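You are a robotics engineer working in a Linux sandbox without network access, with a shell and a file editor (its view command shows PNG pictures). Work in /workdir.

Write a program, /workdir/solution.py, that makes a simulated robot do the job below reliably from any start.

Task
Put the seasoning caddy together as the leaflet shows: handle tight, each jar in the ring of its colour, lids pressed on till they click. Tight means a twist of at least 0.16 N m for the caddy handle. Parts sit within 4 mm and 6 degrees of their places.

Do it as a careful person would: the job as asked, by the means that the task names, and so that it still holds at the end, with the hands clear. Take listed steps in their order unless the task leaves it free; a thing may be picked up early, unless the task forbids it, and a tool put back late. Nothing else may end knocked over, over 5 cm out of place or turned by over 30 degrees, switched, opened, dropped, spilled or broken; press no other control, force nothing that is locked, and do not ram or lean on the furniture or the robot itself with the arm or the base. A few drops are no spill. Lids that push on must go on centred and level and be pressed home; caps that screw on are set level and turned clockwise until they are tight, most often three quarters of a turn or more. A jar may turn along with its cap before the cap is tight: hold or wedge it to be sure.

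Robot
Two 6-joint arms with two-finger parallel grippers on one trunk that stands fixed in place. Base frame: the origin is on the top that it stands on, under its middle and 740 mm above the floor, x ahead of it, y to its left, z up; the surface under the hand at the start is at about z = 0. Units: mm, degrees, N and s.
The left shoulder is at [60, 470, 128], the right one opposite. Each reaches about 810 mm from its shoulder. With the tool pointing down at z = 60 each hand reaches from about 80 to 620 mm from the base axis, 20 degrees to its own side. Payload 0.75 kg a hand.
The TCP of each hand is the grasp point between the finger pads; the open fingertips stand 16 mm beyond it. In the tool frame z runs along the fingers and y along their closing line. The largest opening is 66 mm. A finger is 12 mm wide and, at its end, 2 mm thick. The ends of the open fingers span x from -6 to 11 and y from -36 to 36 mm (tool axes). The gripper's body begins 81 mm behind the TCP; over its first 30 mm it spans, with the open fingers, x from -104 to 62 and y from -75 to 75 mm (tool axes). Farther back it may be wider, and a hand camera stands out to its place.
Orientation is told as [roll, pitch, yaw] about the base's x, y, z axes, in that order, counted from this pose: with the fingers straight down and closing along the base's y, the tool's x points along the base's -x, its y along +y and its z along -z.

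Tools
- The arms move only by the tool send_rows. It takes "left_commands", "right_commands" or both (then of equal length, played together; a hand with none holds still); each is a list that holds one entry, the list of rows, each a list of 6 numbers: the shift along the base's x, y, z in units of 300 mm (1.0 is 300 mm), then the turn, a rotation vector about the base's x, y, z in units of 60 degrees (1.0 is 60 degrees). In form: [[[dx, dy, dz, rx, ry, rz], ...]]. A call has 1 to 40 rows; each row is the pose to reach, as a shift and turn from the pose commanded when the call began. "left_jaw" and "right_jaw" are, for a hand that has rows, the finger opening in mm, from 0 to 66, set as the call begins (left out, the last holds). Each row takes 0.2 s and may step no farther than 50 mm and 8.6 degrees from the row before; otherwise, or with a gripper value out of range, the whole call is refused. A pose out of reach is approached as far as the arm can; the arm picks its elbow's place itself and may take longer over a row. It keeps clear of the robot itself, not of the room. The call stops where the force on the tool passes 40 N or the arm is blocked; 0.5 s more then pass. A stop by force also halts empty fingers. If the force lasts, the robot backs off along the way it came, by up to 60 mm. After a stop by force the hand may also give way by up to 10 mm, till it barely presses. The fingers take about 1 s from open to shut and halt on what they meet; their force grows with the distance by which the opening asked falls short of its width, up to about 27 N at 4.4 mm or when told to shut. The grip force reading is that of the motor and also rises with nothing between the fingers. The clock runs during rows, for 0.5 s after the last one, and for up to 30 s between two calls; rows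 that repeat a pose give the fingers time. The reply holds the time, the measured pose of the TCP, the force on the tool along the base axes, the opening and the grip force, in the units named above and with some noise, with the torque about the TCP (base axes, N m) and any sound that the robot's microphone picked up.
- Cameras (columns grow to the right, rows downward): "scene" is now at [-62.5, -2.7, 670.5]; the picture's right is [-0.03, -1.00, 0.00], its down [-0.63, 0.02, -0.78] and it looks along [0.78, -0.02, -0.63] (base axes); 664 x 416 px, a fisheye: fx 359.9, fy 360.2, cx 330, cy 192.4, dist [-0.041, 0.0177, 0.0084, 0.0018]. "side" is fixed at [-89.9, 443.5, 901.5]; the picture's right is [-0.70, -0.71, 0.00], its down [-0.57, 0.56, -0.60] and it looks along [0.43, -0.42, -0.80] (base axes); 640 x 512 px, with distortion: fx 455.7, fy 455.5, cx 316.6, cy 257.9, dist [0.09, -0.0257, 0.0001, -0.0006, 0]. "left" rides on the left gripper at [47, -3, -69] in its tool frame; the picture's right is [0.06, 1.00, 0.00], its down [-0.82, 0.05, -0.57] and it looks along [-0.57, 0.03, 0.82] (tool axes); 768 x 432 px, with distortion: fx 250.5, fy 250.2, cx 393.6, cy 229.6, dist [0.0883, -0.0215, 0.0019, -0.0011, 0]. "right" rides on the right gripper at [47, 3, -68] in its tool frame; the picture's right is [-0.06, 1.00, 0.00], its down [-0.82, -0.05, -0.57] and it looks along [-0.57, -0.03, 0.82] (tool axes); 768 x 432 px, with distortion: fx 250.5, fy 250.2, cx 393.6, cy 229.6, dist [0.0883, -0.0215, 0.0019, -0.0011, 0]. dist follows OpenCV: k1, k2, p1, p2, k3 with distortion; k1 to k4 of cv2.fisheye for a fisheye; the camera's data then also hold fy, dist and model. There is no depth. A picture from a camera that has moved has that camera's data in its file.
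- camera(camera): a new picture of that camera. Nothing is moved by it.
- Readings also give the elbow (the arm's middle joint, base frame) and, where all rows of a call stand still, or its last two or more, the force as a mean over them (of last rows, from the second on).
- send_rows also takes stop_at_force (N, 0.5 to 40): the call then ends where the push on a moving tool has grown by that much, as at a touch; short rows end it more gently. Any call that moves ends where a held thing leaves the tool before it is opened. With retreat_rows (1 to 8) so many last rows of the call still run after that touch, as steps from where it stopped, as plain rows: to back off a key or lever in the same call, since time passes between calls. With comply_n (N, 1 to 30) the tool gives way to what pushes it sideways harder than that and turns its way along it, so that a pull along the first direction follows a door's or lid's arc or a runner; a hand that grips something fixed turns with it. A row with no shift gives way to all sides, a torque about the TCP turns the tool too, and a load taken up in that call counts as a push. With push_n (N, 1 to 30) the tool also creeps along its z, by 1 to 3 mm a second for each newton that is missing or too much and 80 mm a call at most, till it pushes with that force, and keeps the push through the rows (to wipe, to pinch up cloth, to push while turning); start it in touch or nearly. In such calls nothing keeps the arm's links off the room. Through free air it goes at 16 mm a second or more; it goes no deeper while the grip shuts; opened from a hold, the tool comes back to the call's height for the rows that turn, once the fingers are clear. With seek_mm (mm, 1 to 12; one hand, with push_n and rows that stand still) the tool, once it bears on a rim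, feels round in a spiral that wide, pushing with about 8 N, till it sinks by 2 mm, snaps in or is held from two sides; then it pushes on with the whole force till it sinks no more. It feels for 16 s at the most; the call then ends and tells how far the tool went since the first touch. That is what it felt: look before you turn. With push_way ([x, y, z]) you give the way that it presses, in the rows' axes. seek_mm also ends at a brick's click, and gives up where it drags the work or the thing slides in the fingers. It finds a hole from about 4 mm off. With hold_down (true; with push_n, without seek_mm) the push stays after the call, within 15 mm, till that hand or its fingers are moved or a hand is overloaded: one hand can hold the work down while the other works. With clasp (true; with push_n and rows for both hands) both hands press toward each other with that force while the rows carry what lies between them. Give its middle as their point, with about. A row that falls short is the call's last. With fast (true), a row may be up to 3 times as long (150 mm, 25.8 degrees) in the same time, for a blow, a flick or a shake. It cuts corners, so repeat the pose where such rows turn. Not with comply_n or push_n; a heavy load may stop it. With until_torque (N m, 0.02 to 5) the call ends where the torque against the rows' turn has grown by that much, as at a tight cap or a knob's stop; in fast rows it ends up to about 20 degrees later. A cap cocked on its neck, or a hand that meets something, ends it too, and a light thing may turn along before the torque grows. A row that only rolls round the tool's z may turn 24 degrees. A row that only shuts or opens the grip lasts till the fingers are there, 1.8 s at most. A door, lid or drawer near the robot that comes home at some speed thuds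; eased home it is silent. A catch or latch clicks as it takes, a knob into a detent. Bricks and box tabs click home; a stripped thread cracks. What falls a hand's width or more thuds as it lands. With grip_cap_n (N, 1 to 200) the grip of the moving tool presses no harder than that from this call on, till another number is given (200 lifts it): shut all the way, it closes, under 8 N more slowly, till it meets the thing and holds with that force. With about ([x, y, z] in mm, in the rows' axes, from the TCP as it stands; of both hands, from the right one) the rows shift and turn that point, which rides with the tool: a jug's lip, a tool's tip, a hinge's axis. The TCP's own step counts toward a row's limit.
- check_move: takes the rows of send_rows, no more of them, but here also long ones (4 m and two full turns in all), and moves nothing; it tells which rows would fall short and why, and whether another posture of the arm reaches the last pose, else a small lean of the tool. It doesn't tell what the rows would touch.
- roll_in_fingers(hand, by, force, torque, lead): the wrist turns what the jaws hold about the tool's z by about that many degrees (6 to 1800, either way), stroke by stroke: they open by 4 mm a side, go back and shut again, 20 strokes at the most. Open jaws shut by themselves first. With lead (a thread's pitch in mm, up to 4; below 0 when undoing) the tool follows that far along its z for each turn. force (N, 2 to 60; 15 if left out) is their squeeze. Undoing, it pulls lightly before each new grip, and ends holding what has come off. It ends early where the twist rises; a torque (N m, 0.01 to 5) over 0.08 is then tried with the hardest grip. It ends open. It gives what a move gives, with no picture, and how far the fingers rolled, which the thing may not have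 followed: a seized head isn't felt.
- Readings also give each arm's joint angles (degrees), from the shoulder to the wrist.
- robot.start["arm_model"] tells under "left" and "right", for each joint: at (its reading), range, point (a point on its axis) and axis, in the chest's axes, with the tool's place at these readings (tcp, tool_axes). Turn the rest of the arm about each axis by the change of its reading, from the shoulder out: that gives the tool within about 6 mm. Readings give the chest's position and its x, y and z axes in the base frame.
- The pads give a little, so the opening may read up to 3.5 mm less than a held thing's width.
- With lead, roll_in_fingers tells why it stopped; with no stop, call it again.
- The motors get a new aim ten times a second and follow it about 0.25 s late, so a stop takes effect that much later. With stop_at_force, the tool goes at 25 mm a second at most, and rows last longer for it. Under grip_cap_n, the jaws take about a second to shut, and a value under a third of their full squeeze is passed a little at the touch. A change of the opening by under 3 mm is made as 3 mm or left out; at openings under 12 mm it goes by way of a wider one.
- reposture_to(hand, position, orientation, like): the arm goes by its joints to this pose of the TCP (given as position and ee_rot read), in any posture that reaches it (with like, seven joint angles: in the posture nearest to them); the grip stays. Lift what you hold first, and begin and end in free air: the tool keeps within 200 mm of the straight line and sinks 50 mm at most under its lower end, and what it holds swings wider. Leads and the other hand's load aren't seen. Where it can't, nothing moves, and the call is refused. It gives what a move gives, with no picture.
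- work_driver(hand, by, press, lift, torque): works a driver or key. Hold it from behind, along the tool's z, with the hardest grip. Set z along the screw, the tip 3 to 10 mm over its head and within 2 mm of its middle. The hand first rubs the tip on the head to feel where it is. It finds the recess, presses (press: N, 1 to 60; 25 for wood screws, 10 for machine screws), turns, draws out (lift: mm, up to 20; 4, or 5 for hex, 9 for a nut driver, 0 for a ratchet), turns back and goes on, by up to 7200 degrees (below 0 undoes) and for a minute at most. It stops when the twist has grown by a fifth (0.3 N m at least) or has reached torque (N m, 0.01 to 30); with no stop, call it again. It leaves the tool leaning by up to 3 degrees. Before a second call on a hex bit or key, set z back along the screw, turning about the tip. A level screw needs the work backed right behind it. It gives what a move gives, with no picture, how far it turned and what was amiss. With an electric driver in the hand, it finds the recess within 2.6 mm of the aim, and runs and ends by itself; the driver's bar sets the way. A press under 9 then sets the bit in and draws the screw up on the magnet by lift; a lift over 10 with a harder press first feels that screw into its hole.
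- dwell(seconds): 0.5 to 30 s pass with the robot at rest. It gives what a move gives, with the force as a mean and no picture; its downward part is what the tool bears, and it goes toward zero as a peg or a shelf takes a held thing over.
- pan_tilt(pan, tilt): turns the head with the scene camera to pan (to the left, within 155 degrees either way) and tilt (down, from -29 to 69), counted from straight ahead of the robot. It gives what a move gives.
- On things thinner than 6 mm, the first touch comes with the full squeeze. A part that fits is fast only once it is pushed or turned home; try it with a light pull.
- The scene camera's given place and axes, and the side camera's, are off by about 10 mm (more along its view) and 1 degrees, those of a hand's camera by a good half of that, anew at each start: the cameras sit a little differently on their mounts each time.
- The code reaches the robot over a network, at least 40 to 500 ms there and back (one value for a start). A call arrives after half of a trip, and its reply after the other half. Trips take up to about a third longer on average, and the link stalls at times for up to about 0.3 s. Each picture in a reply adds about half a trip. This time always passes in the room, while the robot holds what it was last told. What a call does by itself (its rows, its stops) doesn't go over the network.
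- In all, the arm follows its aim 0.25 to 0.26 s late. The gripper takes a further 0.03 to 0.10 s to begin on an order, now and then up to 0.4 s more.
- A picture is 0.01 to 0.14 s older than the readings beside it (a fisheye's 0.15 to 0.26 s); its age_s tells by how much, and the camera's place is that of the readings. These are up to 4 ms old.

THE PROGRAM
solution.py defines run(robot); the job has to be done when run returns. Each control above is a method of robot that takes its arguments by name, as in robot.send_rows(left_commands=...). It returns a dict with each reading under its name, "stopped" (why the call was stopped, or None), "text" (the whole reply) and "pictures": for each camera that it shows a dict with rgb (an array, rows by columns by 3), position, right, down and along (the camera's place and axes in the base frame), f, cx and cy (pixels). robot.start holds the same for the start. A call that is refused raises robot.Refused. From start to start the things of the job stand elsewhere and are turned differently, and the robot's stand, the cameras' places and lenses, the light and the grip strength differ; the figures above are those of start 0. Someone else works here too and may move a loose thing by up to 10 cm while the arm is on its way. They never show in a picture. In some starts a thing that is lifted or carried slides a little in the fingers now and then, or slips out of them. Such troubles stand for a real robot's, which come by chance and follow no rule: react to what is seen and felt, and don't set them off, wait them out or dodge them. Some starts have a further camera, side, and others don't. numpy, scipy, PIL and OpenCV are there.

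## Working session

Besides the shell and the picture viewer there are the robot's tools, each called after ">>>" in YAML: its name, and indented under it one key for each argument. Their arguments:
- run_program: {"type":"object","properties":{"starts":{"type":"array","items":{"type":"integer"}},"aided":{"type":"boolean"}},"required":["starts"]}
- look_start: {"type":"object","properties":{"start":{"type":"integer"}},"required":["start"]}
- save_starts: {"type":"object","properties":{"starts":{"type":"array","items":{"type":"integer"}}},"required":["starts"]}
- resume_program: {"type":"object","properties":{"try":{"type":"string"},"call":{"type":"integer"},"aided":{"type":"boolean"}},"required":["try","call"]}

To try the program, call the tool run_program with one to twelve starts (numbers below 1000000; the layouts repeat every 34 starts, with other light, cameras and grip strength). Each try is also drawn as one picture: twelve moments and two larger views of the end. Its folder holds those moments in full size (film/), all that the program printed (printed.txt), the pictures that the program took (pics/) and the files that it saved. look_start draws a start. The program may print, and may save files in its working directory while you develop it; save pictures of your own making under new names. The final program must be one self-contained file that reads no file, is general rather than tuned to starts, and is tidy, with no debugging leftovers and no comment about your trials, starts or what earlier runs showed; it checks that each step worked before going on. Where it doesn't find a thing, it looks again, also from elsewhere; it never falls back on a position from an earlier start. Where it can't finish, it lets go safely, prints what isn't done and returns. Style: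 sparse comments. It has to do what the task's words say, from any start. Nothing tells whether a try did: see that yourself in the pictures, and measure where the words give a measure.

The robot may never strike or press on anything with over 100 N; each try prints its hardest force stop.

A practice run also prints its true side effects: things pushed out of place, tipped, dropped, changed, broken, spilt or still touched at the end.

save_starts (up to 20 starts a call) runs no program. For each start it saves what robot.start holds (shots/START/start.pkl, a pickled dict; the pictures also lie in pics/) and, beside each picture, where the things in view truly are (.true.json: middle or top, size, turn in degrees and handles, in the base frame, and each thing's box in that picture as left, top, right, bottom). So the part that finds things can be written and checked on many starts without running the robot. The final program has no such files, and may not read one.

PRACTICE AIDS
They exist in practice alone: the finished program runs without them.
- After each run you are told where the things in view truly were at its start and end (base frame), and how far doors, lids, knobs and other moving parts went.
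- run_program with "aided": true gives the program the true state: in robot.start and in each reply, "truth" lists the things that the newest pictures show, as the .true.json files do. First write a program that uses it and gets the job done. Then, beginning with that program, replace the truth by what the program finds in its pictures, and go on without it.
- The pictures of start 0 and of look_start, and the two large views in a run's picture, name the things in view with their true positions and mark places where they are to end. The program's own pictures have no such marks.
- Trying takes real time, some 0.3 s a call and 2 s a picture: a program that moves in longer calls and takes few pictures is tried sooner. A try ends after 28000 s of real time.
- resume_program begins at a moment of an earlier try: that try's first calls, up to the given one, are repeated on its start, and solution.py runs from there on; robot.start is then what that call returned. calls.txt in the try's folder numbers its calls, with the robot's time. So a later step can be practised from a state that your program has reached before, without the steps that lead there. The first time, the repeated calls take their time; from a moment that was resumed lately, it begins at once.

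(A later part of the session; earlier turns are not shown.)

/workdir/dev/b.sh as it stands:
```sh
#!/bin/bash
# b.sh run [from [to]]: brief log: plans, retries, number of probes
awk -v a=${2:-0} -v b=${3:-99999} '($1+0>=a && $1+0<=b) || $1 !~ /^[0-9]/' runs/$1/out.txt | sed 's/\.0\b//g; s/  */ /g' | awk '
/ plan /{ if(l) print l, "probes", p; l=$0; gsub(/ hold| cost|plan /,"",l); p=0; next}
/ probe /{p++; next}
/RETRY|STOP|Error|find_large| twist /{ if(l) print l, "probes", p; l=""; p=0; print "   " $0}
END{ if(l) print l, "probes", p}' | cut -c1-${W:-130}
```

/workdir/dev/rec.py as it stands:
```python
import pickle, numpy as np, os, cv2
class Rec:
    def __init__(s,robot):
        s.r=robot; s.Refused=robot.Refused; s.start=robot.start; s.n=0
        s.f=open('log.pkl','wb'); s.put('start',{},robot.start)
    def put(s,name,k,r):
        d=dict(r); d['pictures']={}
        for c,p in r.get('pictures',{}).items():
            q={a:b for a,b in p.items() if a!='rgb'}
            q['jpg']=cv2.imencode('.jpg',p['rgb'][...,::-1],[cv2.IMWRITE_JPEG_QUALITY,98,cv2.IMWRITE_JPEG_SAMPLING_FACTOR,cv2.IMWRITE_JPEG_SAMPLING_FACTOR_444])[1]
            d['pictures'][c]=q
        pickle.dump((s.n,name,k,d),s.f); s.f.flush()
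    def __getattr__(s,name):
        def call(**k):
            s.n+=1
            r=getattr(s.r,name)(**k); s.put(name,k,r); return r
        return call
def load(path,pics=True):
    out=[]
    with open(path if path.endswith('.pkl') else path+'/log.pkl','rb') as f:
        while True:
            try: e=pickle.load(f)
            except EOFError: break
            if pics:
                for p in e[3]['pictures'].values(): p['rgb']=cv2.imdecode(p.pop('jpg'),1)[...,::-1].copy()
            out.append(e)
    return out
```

>>> run_program:
  starts: [220,254]
  aided: true

```text
start 220: the program ran to its end; ended at 1212 s after 718 calls; force stops 0; side effects: none; picture: runs/044_start220/film.png
truly, at the start (base frame, mm): caddy base middle [263.0, -126.0, 31.0], turned -95.0 degrees; brass spacer middle [136.0, 260.0, 13.0], turned -9.0 degrees; brass spacer middle [340.0, 272.0, 23.0], turned -89.0 degrees; brass spacer middle [207.0, 334.0, 8.0], turned -10.0 degrees; brass spacer middle [481.0, 307.0, 13.0], turned -132.0 degrees; jar holder plate middle [297.0, 122.0, 23.0], turned -80.0 degrees; chilli flake jar middle [445.0, -234.0, 38.0], turned 160.0 degrees; seasoning spoon middle [420.0, -310.0, 65.0], turned -90.0 degrees; sugar jar middle [340.0, -374.0, 43.0], turned -90.0 degrees; seasoning spoon middle [420.0, -380.0, 65.0], turned -90.0 degrees; peanut jar middle [340.0, -456.0, 43.0], turned -90.0 degrees; seasoning spoon middle [420.0, -450.0, 65.0], turned -90.0 degrees; green chilli jar middle [217.0, -298.0, 43.0], turned 143.0 degrees; seasoning spoon middle [420.0, -520.0, 65.0], turned -90.0 degrees; caddy handle middle [533.0, 150.0, 12.0], turned -34.0 degrees; jar lid middle [512.0, -441.0, 13.0], turned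 70.0 degrees
truly, at the end (base frame, mm): caddy base middle [264.0, -125.0, 31.0], turned -96.0 degrees; brass spacer middle [177.0, -197.0, 31.0], turned 29.0 degrees; brass spacer middle [193.0, -38.0, 31.0], turned -127.0 degrees; brass spacer middle [351.0, -54.0, 31.0], turned 70.0 degrees; brass spacer middle [335.0, -214.0, 31.0], turned 150.0 degrees; jar holder plate middle [264.0, -125.0, 37.0], turned -96.0 degrees; chilli flake jar middle [228.0, -79.0, 51.0], turned 64.0 degrees; seasoning spoon middle [256.0, -198.0, 73.0], turned -5.0 degrees; sugar jar middle [216.0, -164.0, 51.0], turned -141.0 degrees; seasoning spoon middle [189.0, -117.0, 73.0], turned -96.0 degrees; peanut jar middle [311.0, -89.0, 51.0], turned 68.0 degrees; seasoning spoon middle [337.0, -132.0, 73.0], turned 84.0 degrees; green chilli jar middle [302.0, -173.0, 51.0], turned 122.0 degrees; seasoning spoon middle [272.0, -52.0, 73.0], turned 174.0 degrees; caddy handle middle [264.0, -125.0, 97.0], turned -149.0 degrees; jar lid middle [311.0, -89.0, 91.0], turned 154.0 degrees

start 254: the program ran to its end; ended at 2031 s after 1093 calls; force stops 0; side effects: none; picture: runs/044_start254/film.png
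truly, at the start (base frame, mm): caddy base middle [263.0, -126.0, 31.0], turned -95.0 degrees; brass spacer middle [136.0, 260.0, 13.0], turned -9.0 degrees; brass spacer middle [340.0, 272.0, 23.0], turned -89.0 degrees; brass spacer middle [207.0, 334.0, 8.0], turned -10.0 degrees; brass spacer middle [481.0, 307.0, 13.0], turned -132.0 degrees; jar holder plate middle [297.0, 122.0, 23.0], turned -80.0 degrees; chilli flake jar middle [445.0, -234.0, 38.0], turned 160.0 degrees; seasoning spoon middle [420.0, -310.0, 65.0], turned -90.0 degrees; sugar jar middle [340.0, -374.0, 43.0], turned -90.0 degrees; seasoning spoon middle [420.0, -380.0, 65.0], turned -90.0 degrees; peanut jar middle [340.0, -456.0, 43.0], turned -90.0 degrees; seasoning spoon middle [420.0, -450.0, 65.0], turned -90.0 degrees; green chilli jar middle [217.0, -298.0, 43.0], turned 143.0 degrees; seasoning spoon middle [420.0, -520.0, 65.0], turned -90.0 degrees; caddy handle middle [533.0, 150.0, 12.0], turned -34.0 degrees; jar lid middle [512.0, -441.0, 13.0], turned 70.0 degrees
truly, at the end (base frame, mm): caddy base middle [263.0, -126.0, 31.0], turned -96.0 degrees; brass spacer middle [57.0, 209.0, 13.0], turned -9.0 degrees; brass spacer middle [335.0, -213.0, 31.0], turned -170.0 degrees; brass spacer middle [191.0, -39.0, 31.0], turned -81.0 degrees; brass spacer middle [177.0, -198.0, 31.0], turned 130.0 degrees; jar holder plate middle [297.0, 122.0, 23.0], turned -80.0 degrees; chilli flake jar middle [445.0, -234.0, 38.0], turned 160.0 degrees; seasoning spoon middle [420.0, -310.0, 65.0], turned -90.0 degrees; sugar jar middle [340.0, -374.0, 43.0], turned -90.0 degrees; seasoning spoon middle [420.0, -380.0, 65.0], turned -90.0 degrees; peanut jar middle [340.0, -456.0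, 43.0], turned -90.0 degrees; seasoning spoon middle [420.0, -450.0, 65.0], turned -90.0 degrees; green chilli jar middle [217.0, -298.0, 43.0], turned 143.0 degrees; seasoning spoon middle [420.0, -520.0, 65.0], turned -90.0 degrees; caddy handle middle [533.0, 150.0, 12.0], turned -34.0 degrees; jar lid middle [512.0, -441.0, 13.0], turned 70.0 degrees
Can't go on: a spacer is missing
Not done: 1 x spacer
Not done: 1 x plate
Not done: 1 x handle
Not done: 4 x jar
Not done: 4 x lid
Not done: 4 x spoon
Not done: the handle isn't tight
```

```bash
cd /workdir && bash dev/b.sh 044_start254; grep -n "found\|fill in" runs/044_start254/out.txt | cut -c1-140 | head -60
```

```text
104 spacer [339 272 23.3] 0.01 left 4 12.00 0.00 0.00 to [125 0 0] 0.00 False probes 1
122 spacer [125 0.1 13.1] 0.00 right 4 0.00 0.00 0.00 to [332 -213 18.1] 0.00 True probes 1
144 spacer [480 307 13.3] 0.01 left 8 4.78 0.00 0.00 to [173 -197 18.3] 0.00 True probes 1
167 spacer [135 261 12.8] 0.00 left 4 0.00 0.00 0.00 to [189 -37.2 17.9] 0.00 True probes 0
   169 RETRY the spacer is not where it was thought to be
282 spacer [206 335 7.6] 90.60 left 20 13.46 1.00 0.00 to [189 -37.2 17.9] 0.00 True probes 1
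   422 RETRY a spacer is missing
   533 RETRY a spacer is missing
   646 RETRY a spacer is missing
   759 RETRY a spacer is missing
   869 RETRY a spacer is missing
   981 RETRY a spacer is missing
   1089 RETRY a spacer is missing
19:76 fill in 104 [500 -690 30.0] 1
20:78 fill in 78 [513 -703 30.0] 1
21:80 fill in 47 [124 -696 30.0] 1
22:83 fill in 23 [535 402 30.0] 1
23:86 fill in 13 [390 -745 30.0] 1
24:88 fill in 10 [388 -750 30.0] 1
25:91 fill in 5 [550 310 30.0] 1
30:91 found spacer None 0.91 [339 272 23.3] 0.01
31:91 found spacer None 0.90 [135 261 12.8] 0.00
32:91 found spacer None 0.86 [480 307 13.3] 0.01
33:91 found handle None 0.85 [532 149 11.9] 86.10
34:91 found lid None 0.79 [508 -441 12.9] 0.03
35:91 found spacer None 0.76 [206 335 7.6] 90.60
36:91 found lid None 0.75 [242 -455 22.9] 0.02
37:91 found lid None 0.74 [371 -619 12.8] 0.01
38:91 found lid None 0.74 [321 -292 23.3] 0.03
39:91 found jar orange 0.72 [336 -456 42.1] 0.02
40:91 found jar red 0.68 [441 -233 38.3] 13.84
41:91 found jar white 0.66 [337 -374 43.0] 0.01
42:91 found jar green 0.56 [215 -298 41.9] 0.02
94:217 fill in 92 [140 -700 30.0] 1
95:220 fill in 50 [520 395 30.0] 1
96:223 fill in 36 [124 -720 30.0] 1
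97:226 fill in 25 [534 321 30.0] 1
98:229 fill in 20 [545 -705 30.0] 1
99:231 fill in 12 [320 -750 30.0] 1
100:271 fill in 122 [140 -690 30.0] 1
101:273 fill in 70 [139 -696 30.0] 1
102:276 fill in 44 [112 203 30.0] 1
103:279 fill in 22 [510 -745 30.0] 1
105:282 fill in 10 [87.5 -728 30.0] 1
122:344 fill in 123 [507 396 30.0] 1
123:347 fill in 104 [140 -700 30.0] 1
124:349 fill in 61 [124 -720 30.0] 1
125:352 fill in 50 [258 420 30.0] 1
126:355 fill in 23 [547 -707 30.0] 1
127:358 fill in 14 [560 225 30.0] 1
128:361 fill in 10 [320 -750 30.0] 1
130:402 fill in 198 [140 -690 30.0] 1
131:405 fill in 152 [380 390 30.0] 1
132:408 fill in 104 [139 -696 30.0] 1
133:411 fill in 74 [509 402 30.0] 1
134:414 fill in 35 [520 -740 30.0] 1
135:417 fill in 23 [260 450 30.0] 1
136:420 fill in 11 [87.5 -728 30.0] 1
137:422 fill in 10 [335 -750 30.0] 1
140:464 fill in 119 [504 395 30.0] 1
141:467 fill in 72 [140 -700 30.0] 1
142:469 fill in 31 [124 -720 30.0] 1
143:471 fill in 20 [545 -705 30.0] 1
144:474 fill in 13 [538 442 30.0] 1
145:477 fill in 11 [320 -750 30.0] 1
146:480 fill in 8 [340 450 30.0] 1
147:519 fill in 121 [140 -690 30.0] 1
148:521 fill in 74 [139 -696 30.0] 1
149:524 fill in 44 [112 203 30.0] 1
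150:527 fill in 23 [510 -745 30.0] 1
152:530 fill in 12 [87.5 -728 30.0] 1
154:533 fill in 9 [395 -750 30.0] 1
156:576 fill in 97 [140 -700 30.0] 1
```

```bash
cd /workdir && bash dev/b.sh 044_start220 | tail -8; awk '/plan spoon/{f=1} f' runs/044_start220/out.txt | grep -v "sink\|arrive" | cut -c1-170 | head -60
```

```text
   565 RETRY the hand was stopped: stopped in row 16 (right hand): the held thing left the tool; the commanded pose is now the mea
   567 RETRY the lid has slipped out of the fingers
576 lid [321 -293 22.6] 0.02 right 5 1.28 1.14 0.00 to [224 -78.7 80.7] 0.00 True probes 1
596 lid [288 -246 20.8] 24.90 right 0 3.32 1.07 0.00 to [213 -163 80.5] 0.00 True probes 1
615 spoon [417 -310 65.3] 0.09 right 13 0.00 0.00 0.00 to [253 -199 17.7] 0.00 True probes 1
640 spoon [416 -520 65.1] 0.23 right 13 0.00 0.00 0.00 to [269 -51.2 17.5] 0.00 True probes 1
664 spoon [416 -450 65.1] 0.35 right 13 0.00 0.00 0.00 to [335 -133 17.5] 0.00 True probes 1
688 spoon [416 -379 64.9] 0.39 right 13 0.00 0.00 0.00 to [188 -117 17.8] 0.00 True probes 1
615 plan spoon [417 -310 65.3] 0.09 right hold 13 cost 0.00 0.00 0.00 to [253 -199 17.7] 0.00 True
617   spot spoon 0.51 [-0.7 -1.5 0 -0.6 0.2 0] T[-3.7 -0.8 0.3] tilt 1/0 yaw 0.0
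621   closed 6.50 [-0.5 -0.2 0.6 -0.2 -0.1 0.4]
624   load 6.20 0.68 50 [0.1 0.3 -0.4 -0.7 -0.8 0.1] 0.67 48 [0.1 0.4 -0.1 -0.7 -0.9 0]  T[-2.9 0.1 3.4] tilt 1/1 yaw -0.0
624   caddy 0.88 123 [-0.2 0.3 -0.2 0.1 0 -0.1] 0.88 123 [-0.2 0.3 -0.2 0.1 0 -0.1] T[-2.9 0.3 -0.5] tilt 0/0 yaw -0.2
635    probe [0 0] [-0.2 0.4 -28.8]
640 seated spoon 0.58 [-0.2 0.3 0 0.2 -0.1 0.5] T[-3.2 -0.2 -0.5] tilt 0/0 yaw -0.6
640 DONE spoon [-0.2 0.3 0] 515.40 1082.10
640 plan spoon [416 -520 65.1] 0.23 right hold 13 cost 0.00 0.00 0.00 to [269 -51.2 17.5] 0.00 True
642   spot spoon 0.54 [-0.7 -1.4 0 -0.6 0.3 0] T[-4.4 -0.7 0.1] tilt 1/0 yaw -0.2
647   closed 6.50 [1.1 0.7 0.8 -0.1 0 0.2]
650   load 6.50 0.30 50 [0.2 0.3 -0.1 -0.5 0.1 -0.1] 0.21 50 [0 1.3 -0.1 0 -0.9 0]  T[-3.3 1.1 0.6] tilt 0/1 yaw -0.2
650   caddy 0.88 114 [0.1 0 0 0 -0.1 0.1] 0.88 114 [0.1 0 -0.1 0 -0.1 0.1] T[-2.8 0.2 -0.5] tilt 0/0 yaw -0.1
659    probe [0 0] [-0.3 0.6 -31.0]
664 seated spoon 0.53 [1.4 0.5 0 0 -0.1 -0.1] T[-1.6 1.3 -0.5] tilt 0/0 yaw -0.2
664 DONE spoon [1.4 0.5 0] 515.40 1120.00
664 plan spoon [416 -450 65.1] 0.35 right hold 13 cost 0.00 0.00 0.00 to [335 -133 17.5] 0.00 True
666   spot spoon 0.54 [-0.9 -2.0 0 -1.1 0.1 0] T[-4.7 -0.7 0] tilt 1/0 yaw -0.1
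670   closed 6.50 [-0.1 0.6 1.0 0 -0.1 0.1]
673   load 6.50 0.28 50 [-0.2 0.2 -0.1 -0.3 -1.0 0.1] 0.38 49 [-0.1 1.6 0 -0.1 -1.8 0] alt T[-0.9 0.3 1.2] tilt 2/1 yaw -0.1
673   caddy 0.78 143 [0 -0.2 0.3 0 -0.1 0] 0.78 143 [0 -0.2 0.3 0 0 0] T[-2.8 0 -0.2] tilt 0/0 yaw -0.1
683    probe [0 0] [0.3 0.9 -30.9]
688 seated spoon 0.59 [-0.2 1.8 0 0.6 0.2 -0.2] T[-2.2 0.4 -0.2] tilt 1/0 yaw -0.3
688 DONE spoon [-0.2 1.8 0] 515.40 1161.00
688 plan spoon [416 -379 64.9] 0.39 right hold 13 cost 0.00 0.00 0.00 to [188 -117 17.8] 0.00 True
690   spot spoon 0.51 [-1.0 -2.4 0 -1.0 -0.1 0] T[-3.7 -0.7 -0.1] tilt 1/0 yaw -0.1
695   closed 6.50 [-0.4 0.3 0.2 0 0.1 -0.3]
698   load 6.50 0.41 50 [-0.3 0.5 -0.2 -0.9 -0.6 0.1] 0.40 50 [-0.1 1.6 -0.1 -0.1 -0.8 0]  T[-2.6 1.3 0.8] tilt 1/1 yaw 0.4
698   caddy 0.79 123 [-0.4 0.1 -0.2 0 0.1 0] 0.79 123 [-0.4 0.1 -0.2 0 0.1 0] T[-3.2 0.1 -0.4] tilt 0/0 yaw -0.2
709    probe [0 0] [-0.8 1.1 -31.0]
714 seated spoon 0.62 [1.0 2.8 0 1.0 -1.0 1.0] T[-1.6 1.9 -0.4] tilt 1/0 yaw 0.8
714 DONE spoon [1.0 2.8 0] 515.40 1204.30
718 mem 334 cpu 72.58
```

```bash
cd /workdir && cat src/h_find.py src/f_room.py
```

```text
# ---------------------------------------------------------------- finding things in pictures

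COLOURS = ("green", "orange", "red", "white")
RING_TINTS = np.array([(-0.32, 0.88), (0.34, 0.55), (0.8, 0.2), (0.02, 0.04)])
FILL_TINTS = np.array([(-0.13, 0.55), (0.3, 0.43), (0.63, 0.34), (0.02, 0.1)])


def lying(heading, z, dip=0.0):
    return pose(spin(2, heading) @ spin(1, 90 - dip), (0, 0, z))


def laid(kind, heading):
    """A round thing on its side, with its middle over the origin."""
    return lying(heading, *((12, 4) if kind is HANDLE else (kind.high[0], 0))) @ flat(*-kind.middle)


def rests(kind, spot, things):
    """The ways in which a loose thing may rest near a spot: on the table, on a board or across a board's edge."""
    reach = 90 if kind is HANDLE else kind.high[0] + 14
    levels = np.unique(tops(things, spot + np.vstack([circle(r, 0, gap=8) for r in (reach / 2, reach)])[:, :3]))
    poses, low = [flat(0, 0, z) for z in levels], levels[0]
    if kind is SPACER:
        poses += [lying(a, z + 8) @ flat(0, 0, -13) for a in range(0, 180, 20) for z in levels]
    elif kind is HANDLE:
        slopes = [(z, 5) for z in levels] + [(low, 12), (low + 11, -4)] * (len(levels) > 1)
        poses += [lying(a, z + 8.5, dip) @ flat(0, 0, -7) for a in range(0, 360, 10) for z, dip in slopes]
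    elif len(levels) > 1:
        poses += [pose(spin(2, a) @ spin(1, lean), (0, 0, low + z)) for a in range(0, 360, 45) for lean, z in ((13, 5), (24, 9))]
    return shifted(np.array(poses), spot * [1, 1, 0])


def patch(xs, ys, step):
    return np.array([(x, y, 0.0) for x in np.arange(xs[0], xs[1] + 1, step) for y in np.arange(ys[0], ys[1] + 1, step)])


def shows(view, points, size=14.0):
    """Whether a view shows these points with some room around, from near enough and from above."""
    C = view.pose
    eye, local = C[:3, 3] - points, carry(inverse(C), points)
    around = view.sees(view.pixels(local[..., None, :] + size * np.c_[SIDES, np.zeros(4)])).all(-1)
    return around & (local[..., 2] > 40) & (eye[..., 2] > 0.45 * norm(eye)) & (norm(eye) < 480)


def watchers(views, point, things, count=3):
    """The views that show a point best, among those with a free line of sight."""
    eyes = [(view, view.pose[:3, 3] - point) for view in views if shows(view, point)]
    eyes.sort(key=lambda entry: norm(entry[1]) ** 2 / entry[1][2])
    free = (view for view, eye in eyes if gaps(things, point + unit(eye) * np.arange(14, 170, 7)[:, None], 5.0).min() > 0)
    return list(itertools.islice(free, count))


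def mean_tint(views, points, manner=None):
    tints = np.concatenate([view.tint(points, manner) for view in views])
    tints = tints[~np.isnan(tints[:, 0])]
    return np.median(tints, 0) if len(tints) else np.zeros(2)


def match_colours(tints, known):
    """Which of the known tints each of these is, none of them twice."""
    return min(itertools.permutations(range(len(known)), len(tints)), key=lambda order: np.sum((known[list(order)] - tints) ** 2))


def nearest_colour(tint):
    return COLOURS[norm(FILL_TINTS - tint).argmin()]


def fill_tint(M, views):
    return mean_tint(views, carry(M, np.vstack([circle(10, z)[:, :3] for z in (25, 40)])), "smooth")


def find_board(kind, poses, views, spots):
    """The score and pose of a large thing, looked for around each of these spots."""
    def nearest(M):
        return sorted(views, key=lambda view: norm(view.pose[:3, 3] - carry(M, kind.middle)))[:4]

    tries = [shifted(np.array(poses), spot) for spot in spots]
    tries = sorted((search(kind.shape, M, nearest(M[0]), grid(40, 5), 2.5) for M in tries), key=lambda t: -t[0])
    score, M = max((search(kind.shape, [pose(spin(2, a) @ M[:3, :3], M[:3, 3]) for a in (-4, -2, 0, 2, 4)], nearest(M), grid(8, 2), 1.2)
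                    for _, M in tries[:4]), key=lambda t: t[0])
    return score, Fit(kind.shape, M, nearest(M), [5, 5, 0.01, 0.01, 0.01, 3], (3, 2, 1.5)).pose


def examine(kind, poses, views, half=8, slack=3.0, guesses=1):
    """The score and pose of a loose thing that may be near one of these poses."""
    poses, level = np.array(poses), kind is not SPOON and np.abs(np.array(poses)[:, 2, 2]).min() > 0.996
    step = np.clip(min(norm(carry(poses[0], kind.skin) - view.pose[:3, 3]).min() for view in views) / 70, 0.8, 2)
    spread = slack * np.array([1, 1, 1, 2, 2, 2] if len(views) > 1 else [1, 1, 0.1, 0.7, 0.7, 2])
    if len(poses) > 30:
        M = search(kind.shape, poses[::5 if len(poses) > 40 else 1], views, grid(half, 4), 2.5)[1]
        poses = poses[poses[:, :3, 2] @ M[:3, 2] > 0.94]

    def settled(M):
        if not level:
            fit = Fit(kind.shape, M, views, spread, (4, 3, 2, 1.5))
            M = fit.pose
        if kind is not SPOON and abs(M[2, 2]) > 0.996:
            M = pose(turn(swing(M[:3, 2], UP * M[2, 2])) @ M[:3, :3], M[:3, 3])
            fit = Fit(kind.shape, M, views, spread * [1, 1, 1, 0.01, 0.01, 1], (4, 3, 2, 1.5)[2 - 2 * level:])
        return fit

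    M = max((settled(M) for _, M in peaks(kind.shape, poses, views, grid(half, step), 2.5, guesses)), key=lambda fit: fit.share).pose
    return likeness(kind, M, views), M


def leanings(step, most):
    """Turns that spread a thing's axis evenly, up to some lean."""
    return pose(np.array([spin(2, a) @ spin(1, lean) for lean in range(0, most + 1, step)
                          for a in np.linspace(0, 360, int(360 * np.sin(np.radians(lean)) / step) + 1, endpoint=False)]))


def tumbles(spot, views, things, count):
    """The best scores and poses of a jar at any lean near a spot."""
    poses, top = leanings(15, 105) @ flat(*-JAR.middle), tops(things, spot + grid(50, 25)).max()
    poses = shifted(poses, spot * [1, 1, 0] - carry(poses, JAR.skin)[..., 2:].min(1) * UP)
    return peaks(JAR.shape, poses, views, np.vstack([grid(25, 5) + z * UP for z in np.arange(0, top + 6, 5)]), 2.5, count)


def examine_jar(M, views, things):
    """The score and pose of a jar that is near a pose, and may stand, lean on something or lie on its side."""
    spot, nods = carry(M, JAR.middle), flat(*JAR.middle) @ leanings(5, 10) @ flat(*-JAR.middle)
    guesses = [search(JAR.shape, guess @ nods, views, np.vstack([grid(4, 2) + z * UP for z in (-2, 0, 2)]), 2.5)[1]
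               for _, guess in tumbles(spot, views, things, 8)]
    guesses += [guess @ pose(spin(1, 180), 51.5 * UP) for guess in guesses if lean_of(guess) > 70]
    found = [examine(JAR, [guess], views, 2) for guess in [M] + guesses]
    found += [examine(JAR, [flat(*spot[:2], z)], views, 14) for z in (0, MAT_TOP, BOARD_TOP)]
    boards = [thing for thing in things if thing.kind in (MAT, RACK, BASE)]
    merits = [score + 0.04 * (lean_of(M) < 1) + 0.02 * min(gaps(boards, carry(M, JAR.skin)).min() + 1.5, 0) for score, M in found]
    dbg('   jar?', *['%.2f/%.2f/%.0f' % (merits[i], found[i][0], lean_of(found[i][1])) for i in np.argsort(merits)[::-1][:7]], 'level %.2f' % max(f[0] * (lean_of(f[1]) < 1) for f in found), versus(JAR, found[np.argmax(merits)][1]))  #DBG
    return found[np.argmax(merits)]


def strangeness(M, view):
    """How much the colours of a jar's filling differ from all that lies around it."""
    middle = carry(M, 28 * UP)
    halo = middle + circle(56, 0, gap=5)[:, :3] @ turn(swing(UP, unit(view.pose[:3, 3] - middle))).T
    filling = carry(M, np.vstack([circle(14, 45), circle(14, 20)])[:, :3])
    inside, around = (np.log(sample(view.image(), view.project(points)) + 8) for points in (filling, halo))
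    return np.median(norm(inside[:, None] - around).min(1))


def bowl_contrast(M, view):
    """How much a spoon's bowl stands out in a yellowed view."""
    bowl, around = (sample(view.image(), view.project(carry(M, circle(r, 97)[:, :3])))[:, 0] for r in (2.5, 18))
    return np.median(bowl) - np.percentile(around, 40)


def likeness(kind, M, views):
    """How much the views look like this thing at this pose, by its outline and its colour."""
    score = search(kind.shape, [M], views, np.zeros((1, 3)), 1.2)[0]
    if kind in (SPACER, HANDLE):
        tints = np.concatenate([view.tint(carry(M, circle(4, 10)[:, :3])) for view in views])
        score += 0.3 * np.mean(tints[:, 1] > 0.75) - 0.1
    if kind is JAR:
        score += 2 * min(np.mean([strangeness(M, view) for view in views]), 0.12) - 0.1
    return score


def vacant(kind, M, things):
    """Whether a thing at this pose keeps out of the others. Rings and holes look like jars and lids, so these must be off the boards."""
    axis = carry(M, np.linspace(4, kind.high[2] - 4, 6)[:, None] * UP)
    over = [np.abs(carry(inverse(thing.pose), axis)[:, :2]).max(1).min() for thing in things if thing.kind in (PLATE, BASE)]
    others = [thing for thing in things if thing.kind not in (MAT, RACK)]
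    return gaps(others, np.maximum(axis + UP, [-1e4, -1e4, 5])).min() > 4 and (kind not in (JAR, LID) or min(over) > 80)


def brass_spots(views, spots):
    """Those of the spots where some views show brass, the plainest first."""
    hits = []
    for view in views:
        points = spots + np.array([8, 16, 24])[:, None, None] * UP
        tint, eye = view.tint(points), view.pose[:3, 3] - spots
        brass = np.clip(tint[..., 1] - 0.8, 0, 0.4) * (np.abs(tint[..., 0] - 0.35) < 0.45)
        valid = (eye[:, 2] > 0.45 * norm(eye)) & (norm(eye) < 450) & (carry(inverse(view.pose), spots)[:, 2] > 40)
        hits.append(np.where(valid[None], brass, np.nan))
    seen = np.sum(~np.isnan(hits), 0)
    strength, found = (np.nansum(hits, 0) / (seen + 1)).max(0), []
    while strength.max() > 0.03 and len(found) < 16:
        found.append(spots[strength.argmax()])
        strength[norm(spots - found[-1]) < 15] = 0
    return found


def hunt(kinds, views, xs, ys, things, least=0.36):
    """Loose things of these kinds within some bounds, the likeliest first. A kind is listed once for each that is wanted."""
    found, kinds, things, known = [], list(kinds), list(things), len(things)
    for kind in dict.fromkeys(kinds):
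        if kind in (SPACER, HANDLE):
            spots = patch(xs, ys, 4)
            spots[:, 2] = np.maximum(tops(things, spots) - MAT_TOP, 0)
            spots = brass_spots(views, spots[gaps([thing for thing in things if thing.kind is not MAT], spots + 28 * UP, 3.0) > 2])
        else:
            near = [(spot, watchers(views, spot + 15 * UP + kind.middle, things)) for spot in patch(xs, ys, 44)]
            tries = [search(kind.shape, [flat(*spot[:2], 5)], best, grid(24, 4), 2.5) for spot, best in near if best]
            spots = []
            for _, M in sorted(tries, key=lambda t: -t[0]):
                if len(spots) < 12 and all(norm(M[:2, 3] - spot[:2]) > 20 for spot in spots) and vacant(kind, M, things):
                    spots.append(M[:3, 3] * [1, 1, 0])
        for spot in spots:
            best = watchers(views, spot + (45 if kind is JAR else 22) * UP, things, 4)
            if best:
                found.append((*examine(kind, rests(kind, spot, things), best), kind, best))
    for score, M, kind, best in sorted(found, key=lambda t: -t[0]):
        if kind in kinds and score > least and vacant(kind, M, things):
            kinds.remove(kind)
            things.append(Thing(kind, M))
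            things[-1].tint, things[-1].score = fill_tint(M, best), score
    return things[known:]


def unexplained(views, things):
    """These views, with the edges of these things masked."""
    for view, thing in itertools.product(views, things):
        if thing.kind.shape:
            view.hide_edges(thing.kind.shape, thing.pose)
    return views


def stray_jars(views, xs, ys, things):
    """Colours and poses of what may be jars that have tumbled or landed on something within some bounds, the likeliest first."""
    near = [(spot, watchers(views, spot + 45 * UP, [], 4)) for spot in patch(xs, ys, 50)]
    unexplained(views, things)
    tries = [(*tumbles(spot, best, things, 1)[0], best) for spot, best in near if len(best) > 1]
    taken, found = [thing.middle for thing in things if thing.kind in (JAR, LID)], []
    for _, M, best in sorted(tries, key=lambda t: -t[0]):
        if len(found) < 6 and all(norm(carry(M, JAR.middle) - middle) > 35 for middle in taken):
            taken.append(carry(M, JAR.middle))
            found.append((*examine_jar(M, best, things), best))
    for score, M, best in found: dbg('  stray', nearest_colour(fill_tint(M, best)), score, carry(M, JAR.middle), lean_of(M), versus(JAR, M))  #DBG
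    return [(nearest_colour(fill_tint(M, best)), M) for score, M, best in sorted(found, key=lambda t: -t[0]) if score > 0.44]


# ---------------------------------------------------------------- room to move

FINGER_BALLS = np.array([(x, y, z, r) for z, y, r, xs in (
    (15.2, 1.3, 1.3, (-0.5, 3.5, 7.5)), (9, 2.7, 2.2, (-2, 3, 8)), (2, 4.5, 3.3, (-3.5, 2.5, 8.5)), (-8, 7.5, 5, (-5.5, 1.5, 8.5)),
    (-20, 11, 8, (-8, 0, 9)), (-35, 15, 12, (-11, 9)), (-52, 19, 16, (-13, 9)), (-70, 23, 20, (-13, 13))) for x in xs])
BODY_BALLS = np.array([(x, y, -98, 21) for x in (-14, 14) for y in (-60, -36, -12, 12, 36, 60)]
                      + [(-84, 0, -115, 38), (-45, 0, -130, 24), (52, 0, -78, 17), (0, 0, -135, 38), (0, 0, -170, 38), (0, 0, -200, 40)])


def hand_balls(width):
    finger = FINGER_BALLS + [0, width / 2, 0, 0]
    return np.vstack([finger, finger * [1, -1, 1, 1], BODY_BALLS])


def gaps(things, centres, most=40.0):
    """The distance of each point from the nearest thing or the table, up to a limit."""
    least = np.minimum(centres[..., 2], most)
    for thing in things:
        solids = thing.kind.solids
        local = carry(inverse(thing.pose), centres)
        near = ((local > thing.kind.low - most) & (local < thing.kind.high + most)).all(-1)
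        if near.any():
            corner = solids[:, 6]
            d = np.abs(local[near][:, None] - solids[:, :3]) - solids[:, 3:6]
            d = np.stack([box_distance(d[..., :2] + corner[:, None]) - corner, d[..., 2]], -1)
            least[near] = np.minimum(least[near], box_distance(d).min(-1))
    return least


def tops(things, points):
    """The height of what lies under these points: the table, a mat or a board."""
    heights = np.zeros(points.shape[:-1])
    for thing in things:
        if thing.kind in (MAT, RACK, BASE, PLATE):
            board = thing.kind.solids[0]
            inside = (np.abs(carry(inverse(thing.pose), points)[..., :2] - board[:2]) < board[3:5]).all(-1)
            heights = np.maximum(heights, inside * round(thing.pose[2, 3] + board[2] + board[5]))
    return heights


def box_distance(d):
    return norm(np.maximum(d, 0)) + np.minimum(d.max(-1), 0)


def foot_room(arm, T, width):
    """How far the hand stays from the zone around the arm's foot, by the robot's own readings."""
    balls = hand_balls(width)
    centres = np.maximum(carry(forward(arm.joints(T)), balls[:, :3]) + arm.shoulder * UP, [-1e4, -1e4, 40])
    return np.min(gaps([Thing(FOOT_ZONE, np.eye(4))], centres, 60.0) - balls[:, 3], -1)


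def clearance(arm, T, balls, things):
    """How far the arm and these balls of the tool's frame stay from the things at each pose, up to 25 mm."""
    q = arm.joints(T)
    upper = spin(2, q[:, 0]) @ spin(1, q[:, 1])
    elbow = arm.shoulder + carry(pose(upper), [(0, 0, UPPER_RISE), (ELBOW_SET, 0, UPPER_RISE)])
    fore = (upper @ spin(1, np.maximum(q[:, 2], 12)))[:, None, :, 2]
    forearm = carry(T, [(0, 0, -WRIST_TO_TCP)]) - fore * np.array([45, 90, 135, 180])[:, None]
    centres = np.concatenate([carry(T, balls[:, :3]), forearm, elbow], 1)
    return np.minimum((gaps(things, centres, 65.0) - np.r_[balls[:, 3], [40] * 4, 18, 35]).min(1), 25)
```

```bash
cd /workdir && cat dev/rp.py dev/ed.py dev/mix2.py; sed -n '/^167 /,/^18[0-9] /p' runs/044_start254/out.txt | cut -c1-200; ls runs/044_start254 | grep ck_ | tr '\n' ' '; cat dev/truth.py
```

```text
import sys,glob; sys.path.insert(0,'/workdir/dev')
from lib import *
import lib
from rec import load
class _R: pass
class Replay:
    """job = state at the last checkpoint <= n; view(n) = picture of call n"""
    def __init__(s,run,n=10**9):
        s.run=run if '/' in run else 'runs/'+run; DBG['robot']=_R()
        s.log={m:(name,k,r) for m,name,k,r in load(s.run,False)}
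        s.at(n)
    def at(s,n):
        c=max(m for m in (int(f.split('_')[-1][:-4]) for f in glob.glob(s.run+'/ck_*.pkl')) if m<=n)
        s.job=restore(f'{s.run}/ck_{c}.pkl'); return s.job
    def view(s,n):
        name,k,r=s.log[n]; side=k['camera']; p=dict(r['pictures'][side]); p['rgb']=cv2.imdecode(p['jpg'],1)[...,::-1].copy()
        if side not in('left','right'): return View(p)
        arm=s.job.arms[side=='right']; m=max(m for m in s.log if m<n and side+'_width' in s.log[m][2]); arm.note(s.log[m][2]); DBG['truth']=r.get('truth')
        return View(p,arm)
    def shots(s,a=0,b=10**9): return [n for n,(name,k,r) in s.log.items() if name=='camera' and a<=n<=b]
def sheet(ims,cols=3,S=420):
    ims=[cv2.resize(i,(S,S*i.shape[0]//i.shape[1]),interpolation=cv2.INTER_AREA) for i in ims]
    while len(ims)%cols: ims.append(0*ims[0])
    cv2.imwrite('/workdir/view/a.png',np.vstack([np.hstack(ims[i:i+cols]) for i in range(0,len(ims),cols)]))
import glob
def path(f): return glob.glob(f'/workdir/src/{f}_*.py')[0]
def sub(f,a,b):
    s=open(path(f)).read(); assert s.count(a)==1,(f,s.count(a),a); open(path(f),'w').write(s.replace(a,b))
def cut(f,start,end,new):
    """replace from start marker up to (not including) end marker"""
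    s=open(path(f)).read(); assert s.count(start)==1,(f,s.count(start),start); i=s.index(start); j=s.index(end,i+1) if end else len(s)
    open(path(f),'w').write(s[:i]+new+s[j:])
import sys,cv2,glob,numpy as np
ims=[]
for a in sys.argv[1:]:
    r,ns=a.split(':')
    for n in ns.split(','):
        tag=''.join(c for c in n if c.isalpha()); n=int(''.join(c for c in n if c.isdigit()))
        ims+=[cv2.imread(f) for f in sorted(glob.glob(f'/workdir/runs/{r}/ov_{n:04d}_{tag}*'))]
ims=[cv2.resize(i,(450,450),interpolation=cv2.INTER_AREA) for i in ims]
while len(ims)%3: ims.append(0*ims[0])
cv2.imwrite('/workdir/view/a.png',np.vstack([np.hstack(ims[i:i+3]) for i in range(0,len(ims),3)]))
167   spot spacer 0.75 [0.9 -0.2 0 0 0 0] T[-2.9 1.5 -0.1] tilt 0/0
167 DONE spacer [0.9 -0.2 0] 336.30 304.20
167 plan spacer [135 261 12.8] 0.00 left hold 4 cost 0.00 0.00 0.00 to [189 -37.2 17.9] 0.00 True
169   spot spacer 0.10 [-2.7 -6.2 0 0 0 0] T[34.0 20.1 -0.2] tilt 0/0
169 RETRY the spacer is not where it was thought to be
217 fill in 92 [140 -700 30.0] 1
220 fill in 50 [520 395 30.0] 1
223 fill in 36 [124 -720 30.0] 1
226 fill in 25 [534 321 30.0] 1
229 fill in 20 [545 -705 30.0] 1
231 fill in 12 [320 -750 30.0] 1
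271 fill in 122 [140 -690 30.0] 1
273 fill in 70 [139 -696 30.0] 1
276 fill in 44 [112 203 30.0] 1
279 fill in 22 [510 -745 30.0] 1
279   bent right [113 -691 227] 49.31 [1.0 0 0]
282 fill in 10 [87.5 -728 30.0] 1
282 plan spacer [206 335 7.6] 90.60 left hold 20 cost 13.46 1.00 0.00 to [189 -37.2 17.9] 0.00 True
285   spot spacer 0.78 [0.5 -0.2 0 0.7 -0.1 -0.2] T[-0.2 0.5 -0.6] tilt 90/90
287     arrive [0 -0.6 -0.9] 0.65
289   closed 14.80 [0.5 -0.2 1.0 0 0.1 0]
292   load 14.80 0.83 39 [0.1 0.1 0.1 0 -1.7 -0.3] 0.75 70 [0.3 0.3 -1.4 0.1 -8.4 -1.3] alt T[-1.6 1.5 0.3] tilt 8/179
292   caddy 0.84 80 [-0.2 -0.3 0 0 0 0] 0.83 80 [-0.2 -0.3 0 0 0 0] T[-2.3 0.8 -0.1] tilt 0/0 yaw -0.8
293     arrive [-1.5 -0.3 -2.1] 1.57
294     arrive [-1.8 0.4 0.7] 1.88
295     arrive [0.3 0.3 0.1] 0.45
296     sink 36.50 37.69 [0.1 -1.5 0] [1.0 0]
297     sink 33.00 35.51 [1.1 -0.9 0.6] [0.9 -0.1]
298     sink 29.50 30.94 [-0.3 -0.6 1.0] [0.1 0.1]
299     sink 20.50 22.19 [-0.2 -2.6 0] [0.1 0.1]
300     sink 11.50 20.65 [0.5 4.4 7.3] [0.2 -0.2]
300    probe [0 0] [0.1 -0.4 -15.3]
304   spot spacer 0.60 [-0.1 -0.2 0.1 0 0 0] T[-2.0 1.3 0.1] tilt 0/180
344 fill in 123 [507 396 30.0] 1
347 fill in 104 [140 -700 30.0] 1
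349 fill in 61 [124 -720 30.0] 1
352 fill in 50 [258 420 30.0] 1
355 fill in 23 [547 -707 30.0] 1
358 fill in 14 [560 225 30.0] 1
361 fill in 10 [320 -750 30.0] 1
392   bent left [102 223 178] 26.78 [0.7 0 0.7]
402 fill in 198 [140 -690 30.0] 1
405 fill in 152 [380 390 30.0] 1
408 fill in 104 [139 -696 30.0] 1
411 fill in 74 [509 402 30.0] 1
414 fill in 35 [520 -740 30.0] 1
417 fill in 23 [260 450 30.0] 1
420 fill in 11 [87.5 -728 30.0] 1
422 fill in 10 [335 -750 30.0] 1
422 DONE spacer [-0.1 -0.2 0.1] 785.60 791.60
422 RETRY a spacer is missing
464 fill in 119 [504 395 30.0] 1
467 fill in 72 [140 -700 30.0] 1
469 fill in 31 [124 -720 30.0] 1
471 fill in 20 [545 -705 30.0] 1
474 fill in 13 [538 442 30.0] 1
477 fill in 11 [320 -750 30.0] 1
480 fill in 8 [340 450 30.0] 1
519 fill in 121 [140 -690 30.0] 1
521 fill in 74 [139 -696 30.0] 1
524 fill in 44 [112 203 30.0] 1
527 fill in 23 [510 -745 30.0] 1
527   bent right [113 -691 227] 44.61 [0.7 0 0]
530 fill in 12 [87.5 -728 30.0] 1
530   bent right [464 -689 212] 9.36 [0.5 0 0]
533 fill in 9 [395 -750 30.0] 1
533 RETRY a spacer is missing
576 fill in 97 [140 -700 30.0] 1
579 fill in 55 [520 395 30.0] 1
582 fill in 42 [124 -720 30.0] 1
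585 fill in 31 [535 313 30.0] 1
588 fill in 22 [547 -707 30.0] 1
590 fill in 15 [90.0 -50.3 30.0] 1
592 fill in 12 [320 -750 30.0] 1
632 fill in 122 [140 -690 30.0] 1
634 fill in 73 [139 -696 30.0] 1
637 fill in 44 [112 203 30.0] 1
640 fill in 23 [517 -737 30.0] 1
640   bent right [113 -691 227] 44.14 [0.8 0 0]
643 fill in 11 [87.5 -728 30.0] 1
643   bent right [464 -689 212] 4.28 [0 0 0]
646 fill in 8 [395 -750 30.0] 1
646 RETRY a spacer is missing
689 fill in 97 [140 -700 30.0] 1
692 fill in 55 [520 395 30.0] 1
695 fill in 42 [124 -720 30.0] 1
698 fill in 31 [535 313 30.0] 1
701 fill in 22 [545 -705 30.0] 1
703 fill in 16 [90.0 -50.3 30.0] 1
705 fill in 13 [320 -750 30.0] 1
745 fill in 122 [140 -690 30.0] 1
747 fill in 74 [139 -696 30.0] 1
750 fill in 44 [108 203 30.0] 1
753 fill in 23 [517 -737 30.0] 1
753   bent right [113 -691 227] 37.93 [0.4 0 0]
756 fill in 11 [87.5 -728 30.0] 1
756   bent right [464 -689 212] 6.35 [0 0 0]
759 fill in 8 [395 -750 30.0] 1
759 RETRY a spacer is missing
802 fill in 96 [140 -700 30.0] 1
805 fill in 55 [520 395 30.0] 1
808 fill in 41 [124 -720 30.0] 1
811 fill in 30 [533 306 30.0] 1
814 fill in 22 [545 -705 30.0] 1
816 fill in 16 [90.0 -50.3 30.0] 1
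818 fill in 13 [320 -750 30.0] 1
858 fill in 118 [140 -690 30.0] 1
860 fill in 71 [139 -696 30.0] 1
863 fill in 41 [102 205 30.0] 1
866 fill in 22 [510 -745 30.0] 1
866   bent right [113 -691 227] 47.25 [0.9 0 0]
869 fill in 9 [87.5 -728 30.0] 1
869 RETRY a spacer is missing
912 fill in 96 [140 -700 30.0] 1
915 fill in 55 [520 395 30.0] 1
918 fill in 41 [124 -720 30.0] 1
921 fill in 31 [533 306 30.0] 1
924 fill in 24 [547 -707 30.0] 1
924   bent right [115 -704 227] 81.80 [0 0 0]
927 fill in 17 [90.0 -740 30.0] 1
929 fill in 14 [90.0 -50.3 30.0] 1
931 fill in 11 [320 -750 30.0] 1
971 fill in 119 [140 -690 30.0] 1
973 fill in 67 [139 -696 30.0] 1
976 fill in 40 [112 203 30.0] 1
979 fill in 19 [350 -750 30.0] 1
981 fill in 9 [560 -623 30.0] 1
981 RETRY a spacer is missing
1023 fill in 66 [520 395 30.0] 1
1026 fill in 53 [102 -243 30.0] 1
1028 fill in 35 [541 -696 30.0] 1
1031 fill in 19 [538 330 30.0] 1
1033 fill in 15 [482 -30.3 30.0] 1
1072 fill in 118 [140 -690 30.0] 1
1074 fill in 66 [139 -696 30.0] 1
1077 fill in 41 [108 205 30.0] 1
1080 fill in 23 [510 -745 30.0] 1
1080   bent right [113 -691 227] 51.36 [0 0 0]
1083 fill in 13 [87.5 -728 30.0] 1
1083   bent right [464 -689 212] 8.44 [0.3 0 0]
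1086 fill in 10 [395 -750 30.0] 1
1089 fill in 4 [110 29.7 30.0] 1
1089 RETRY a spacer is missing
1093 mem 351 cpu 91.64
ck_104.pkl ck_122.pkl ck_144.pkl ck_167.pkl ck_178.pkl ck_304.pkl ck_425.pkl ck_536.pkl ck_649.pkl ck_762.pkl ck_872.pkl ck_984.pkl import json,glob,numpy as np
def truth(s):
    T={}
    for f in sorted(glob.glob(f'/workdir/shots/{s}/pics/*.true.json')):
        for t in json.load(open(f))['things']: T[t['name'],tuple(t['centre'])]=t
    out={}
    for (n,c),t in T.items(): out.setdefault(n,[]).append(t)
    return out
if __name__=='__main__':
  f=lambda t,y=False:'%d,%d'%tuple(t['centre'][:2])+('/%d'%t['yaw'] if y else '')+('t%d'%t['tilt'] if t['tilt'] else '')
  for s in range(34):
    T=truth(s); sp=T.get('seasoning spoon',[])
    print(s,'B',f(T['caddy base'][0],1),'P',f(T['jar holder plate'][0],1),'R',f(max(sp,key=lambda t:t['centre'][1]),1),'H',*[f(t) for t in T.get('caddy handle',[])],'S',*[f(t).replace('t90','L') for t in T['brass spacer']],'J',*[f(t) for n in T if n.endswith(' jar') for t in T[n]],'L',*[f(t) for t in T.get('jar lid',[])])
```

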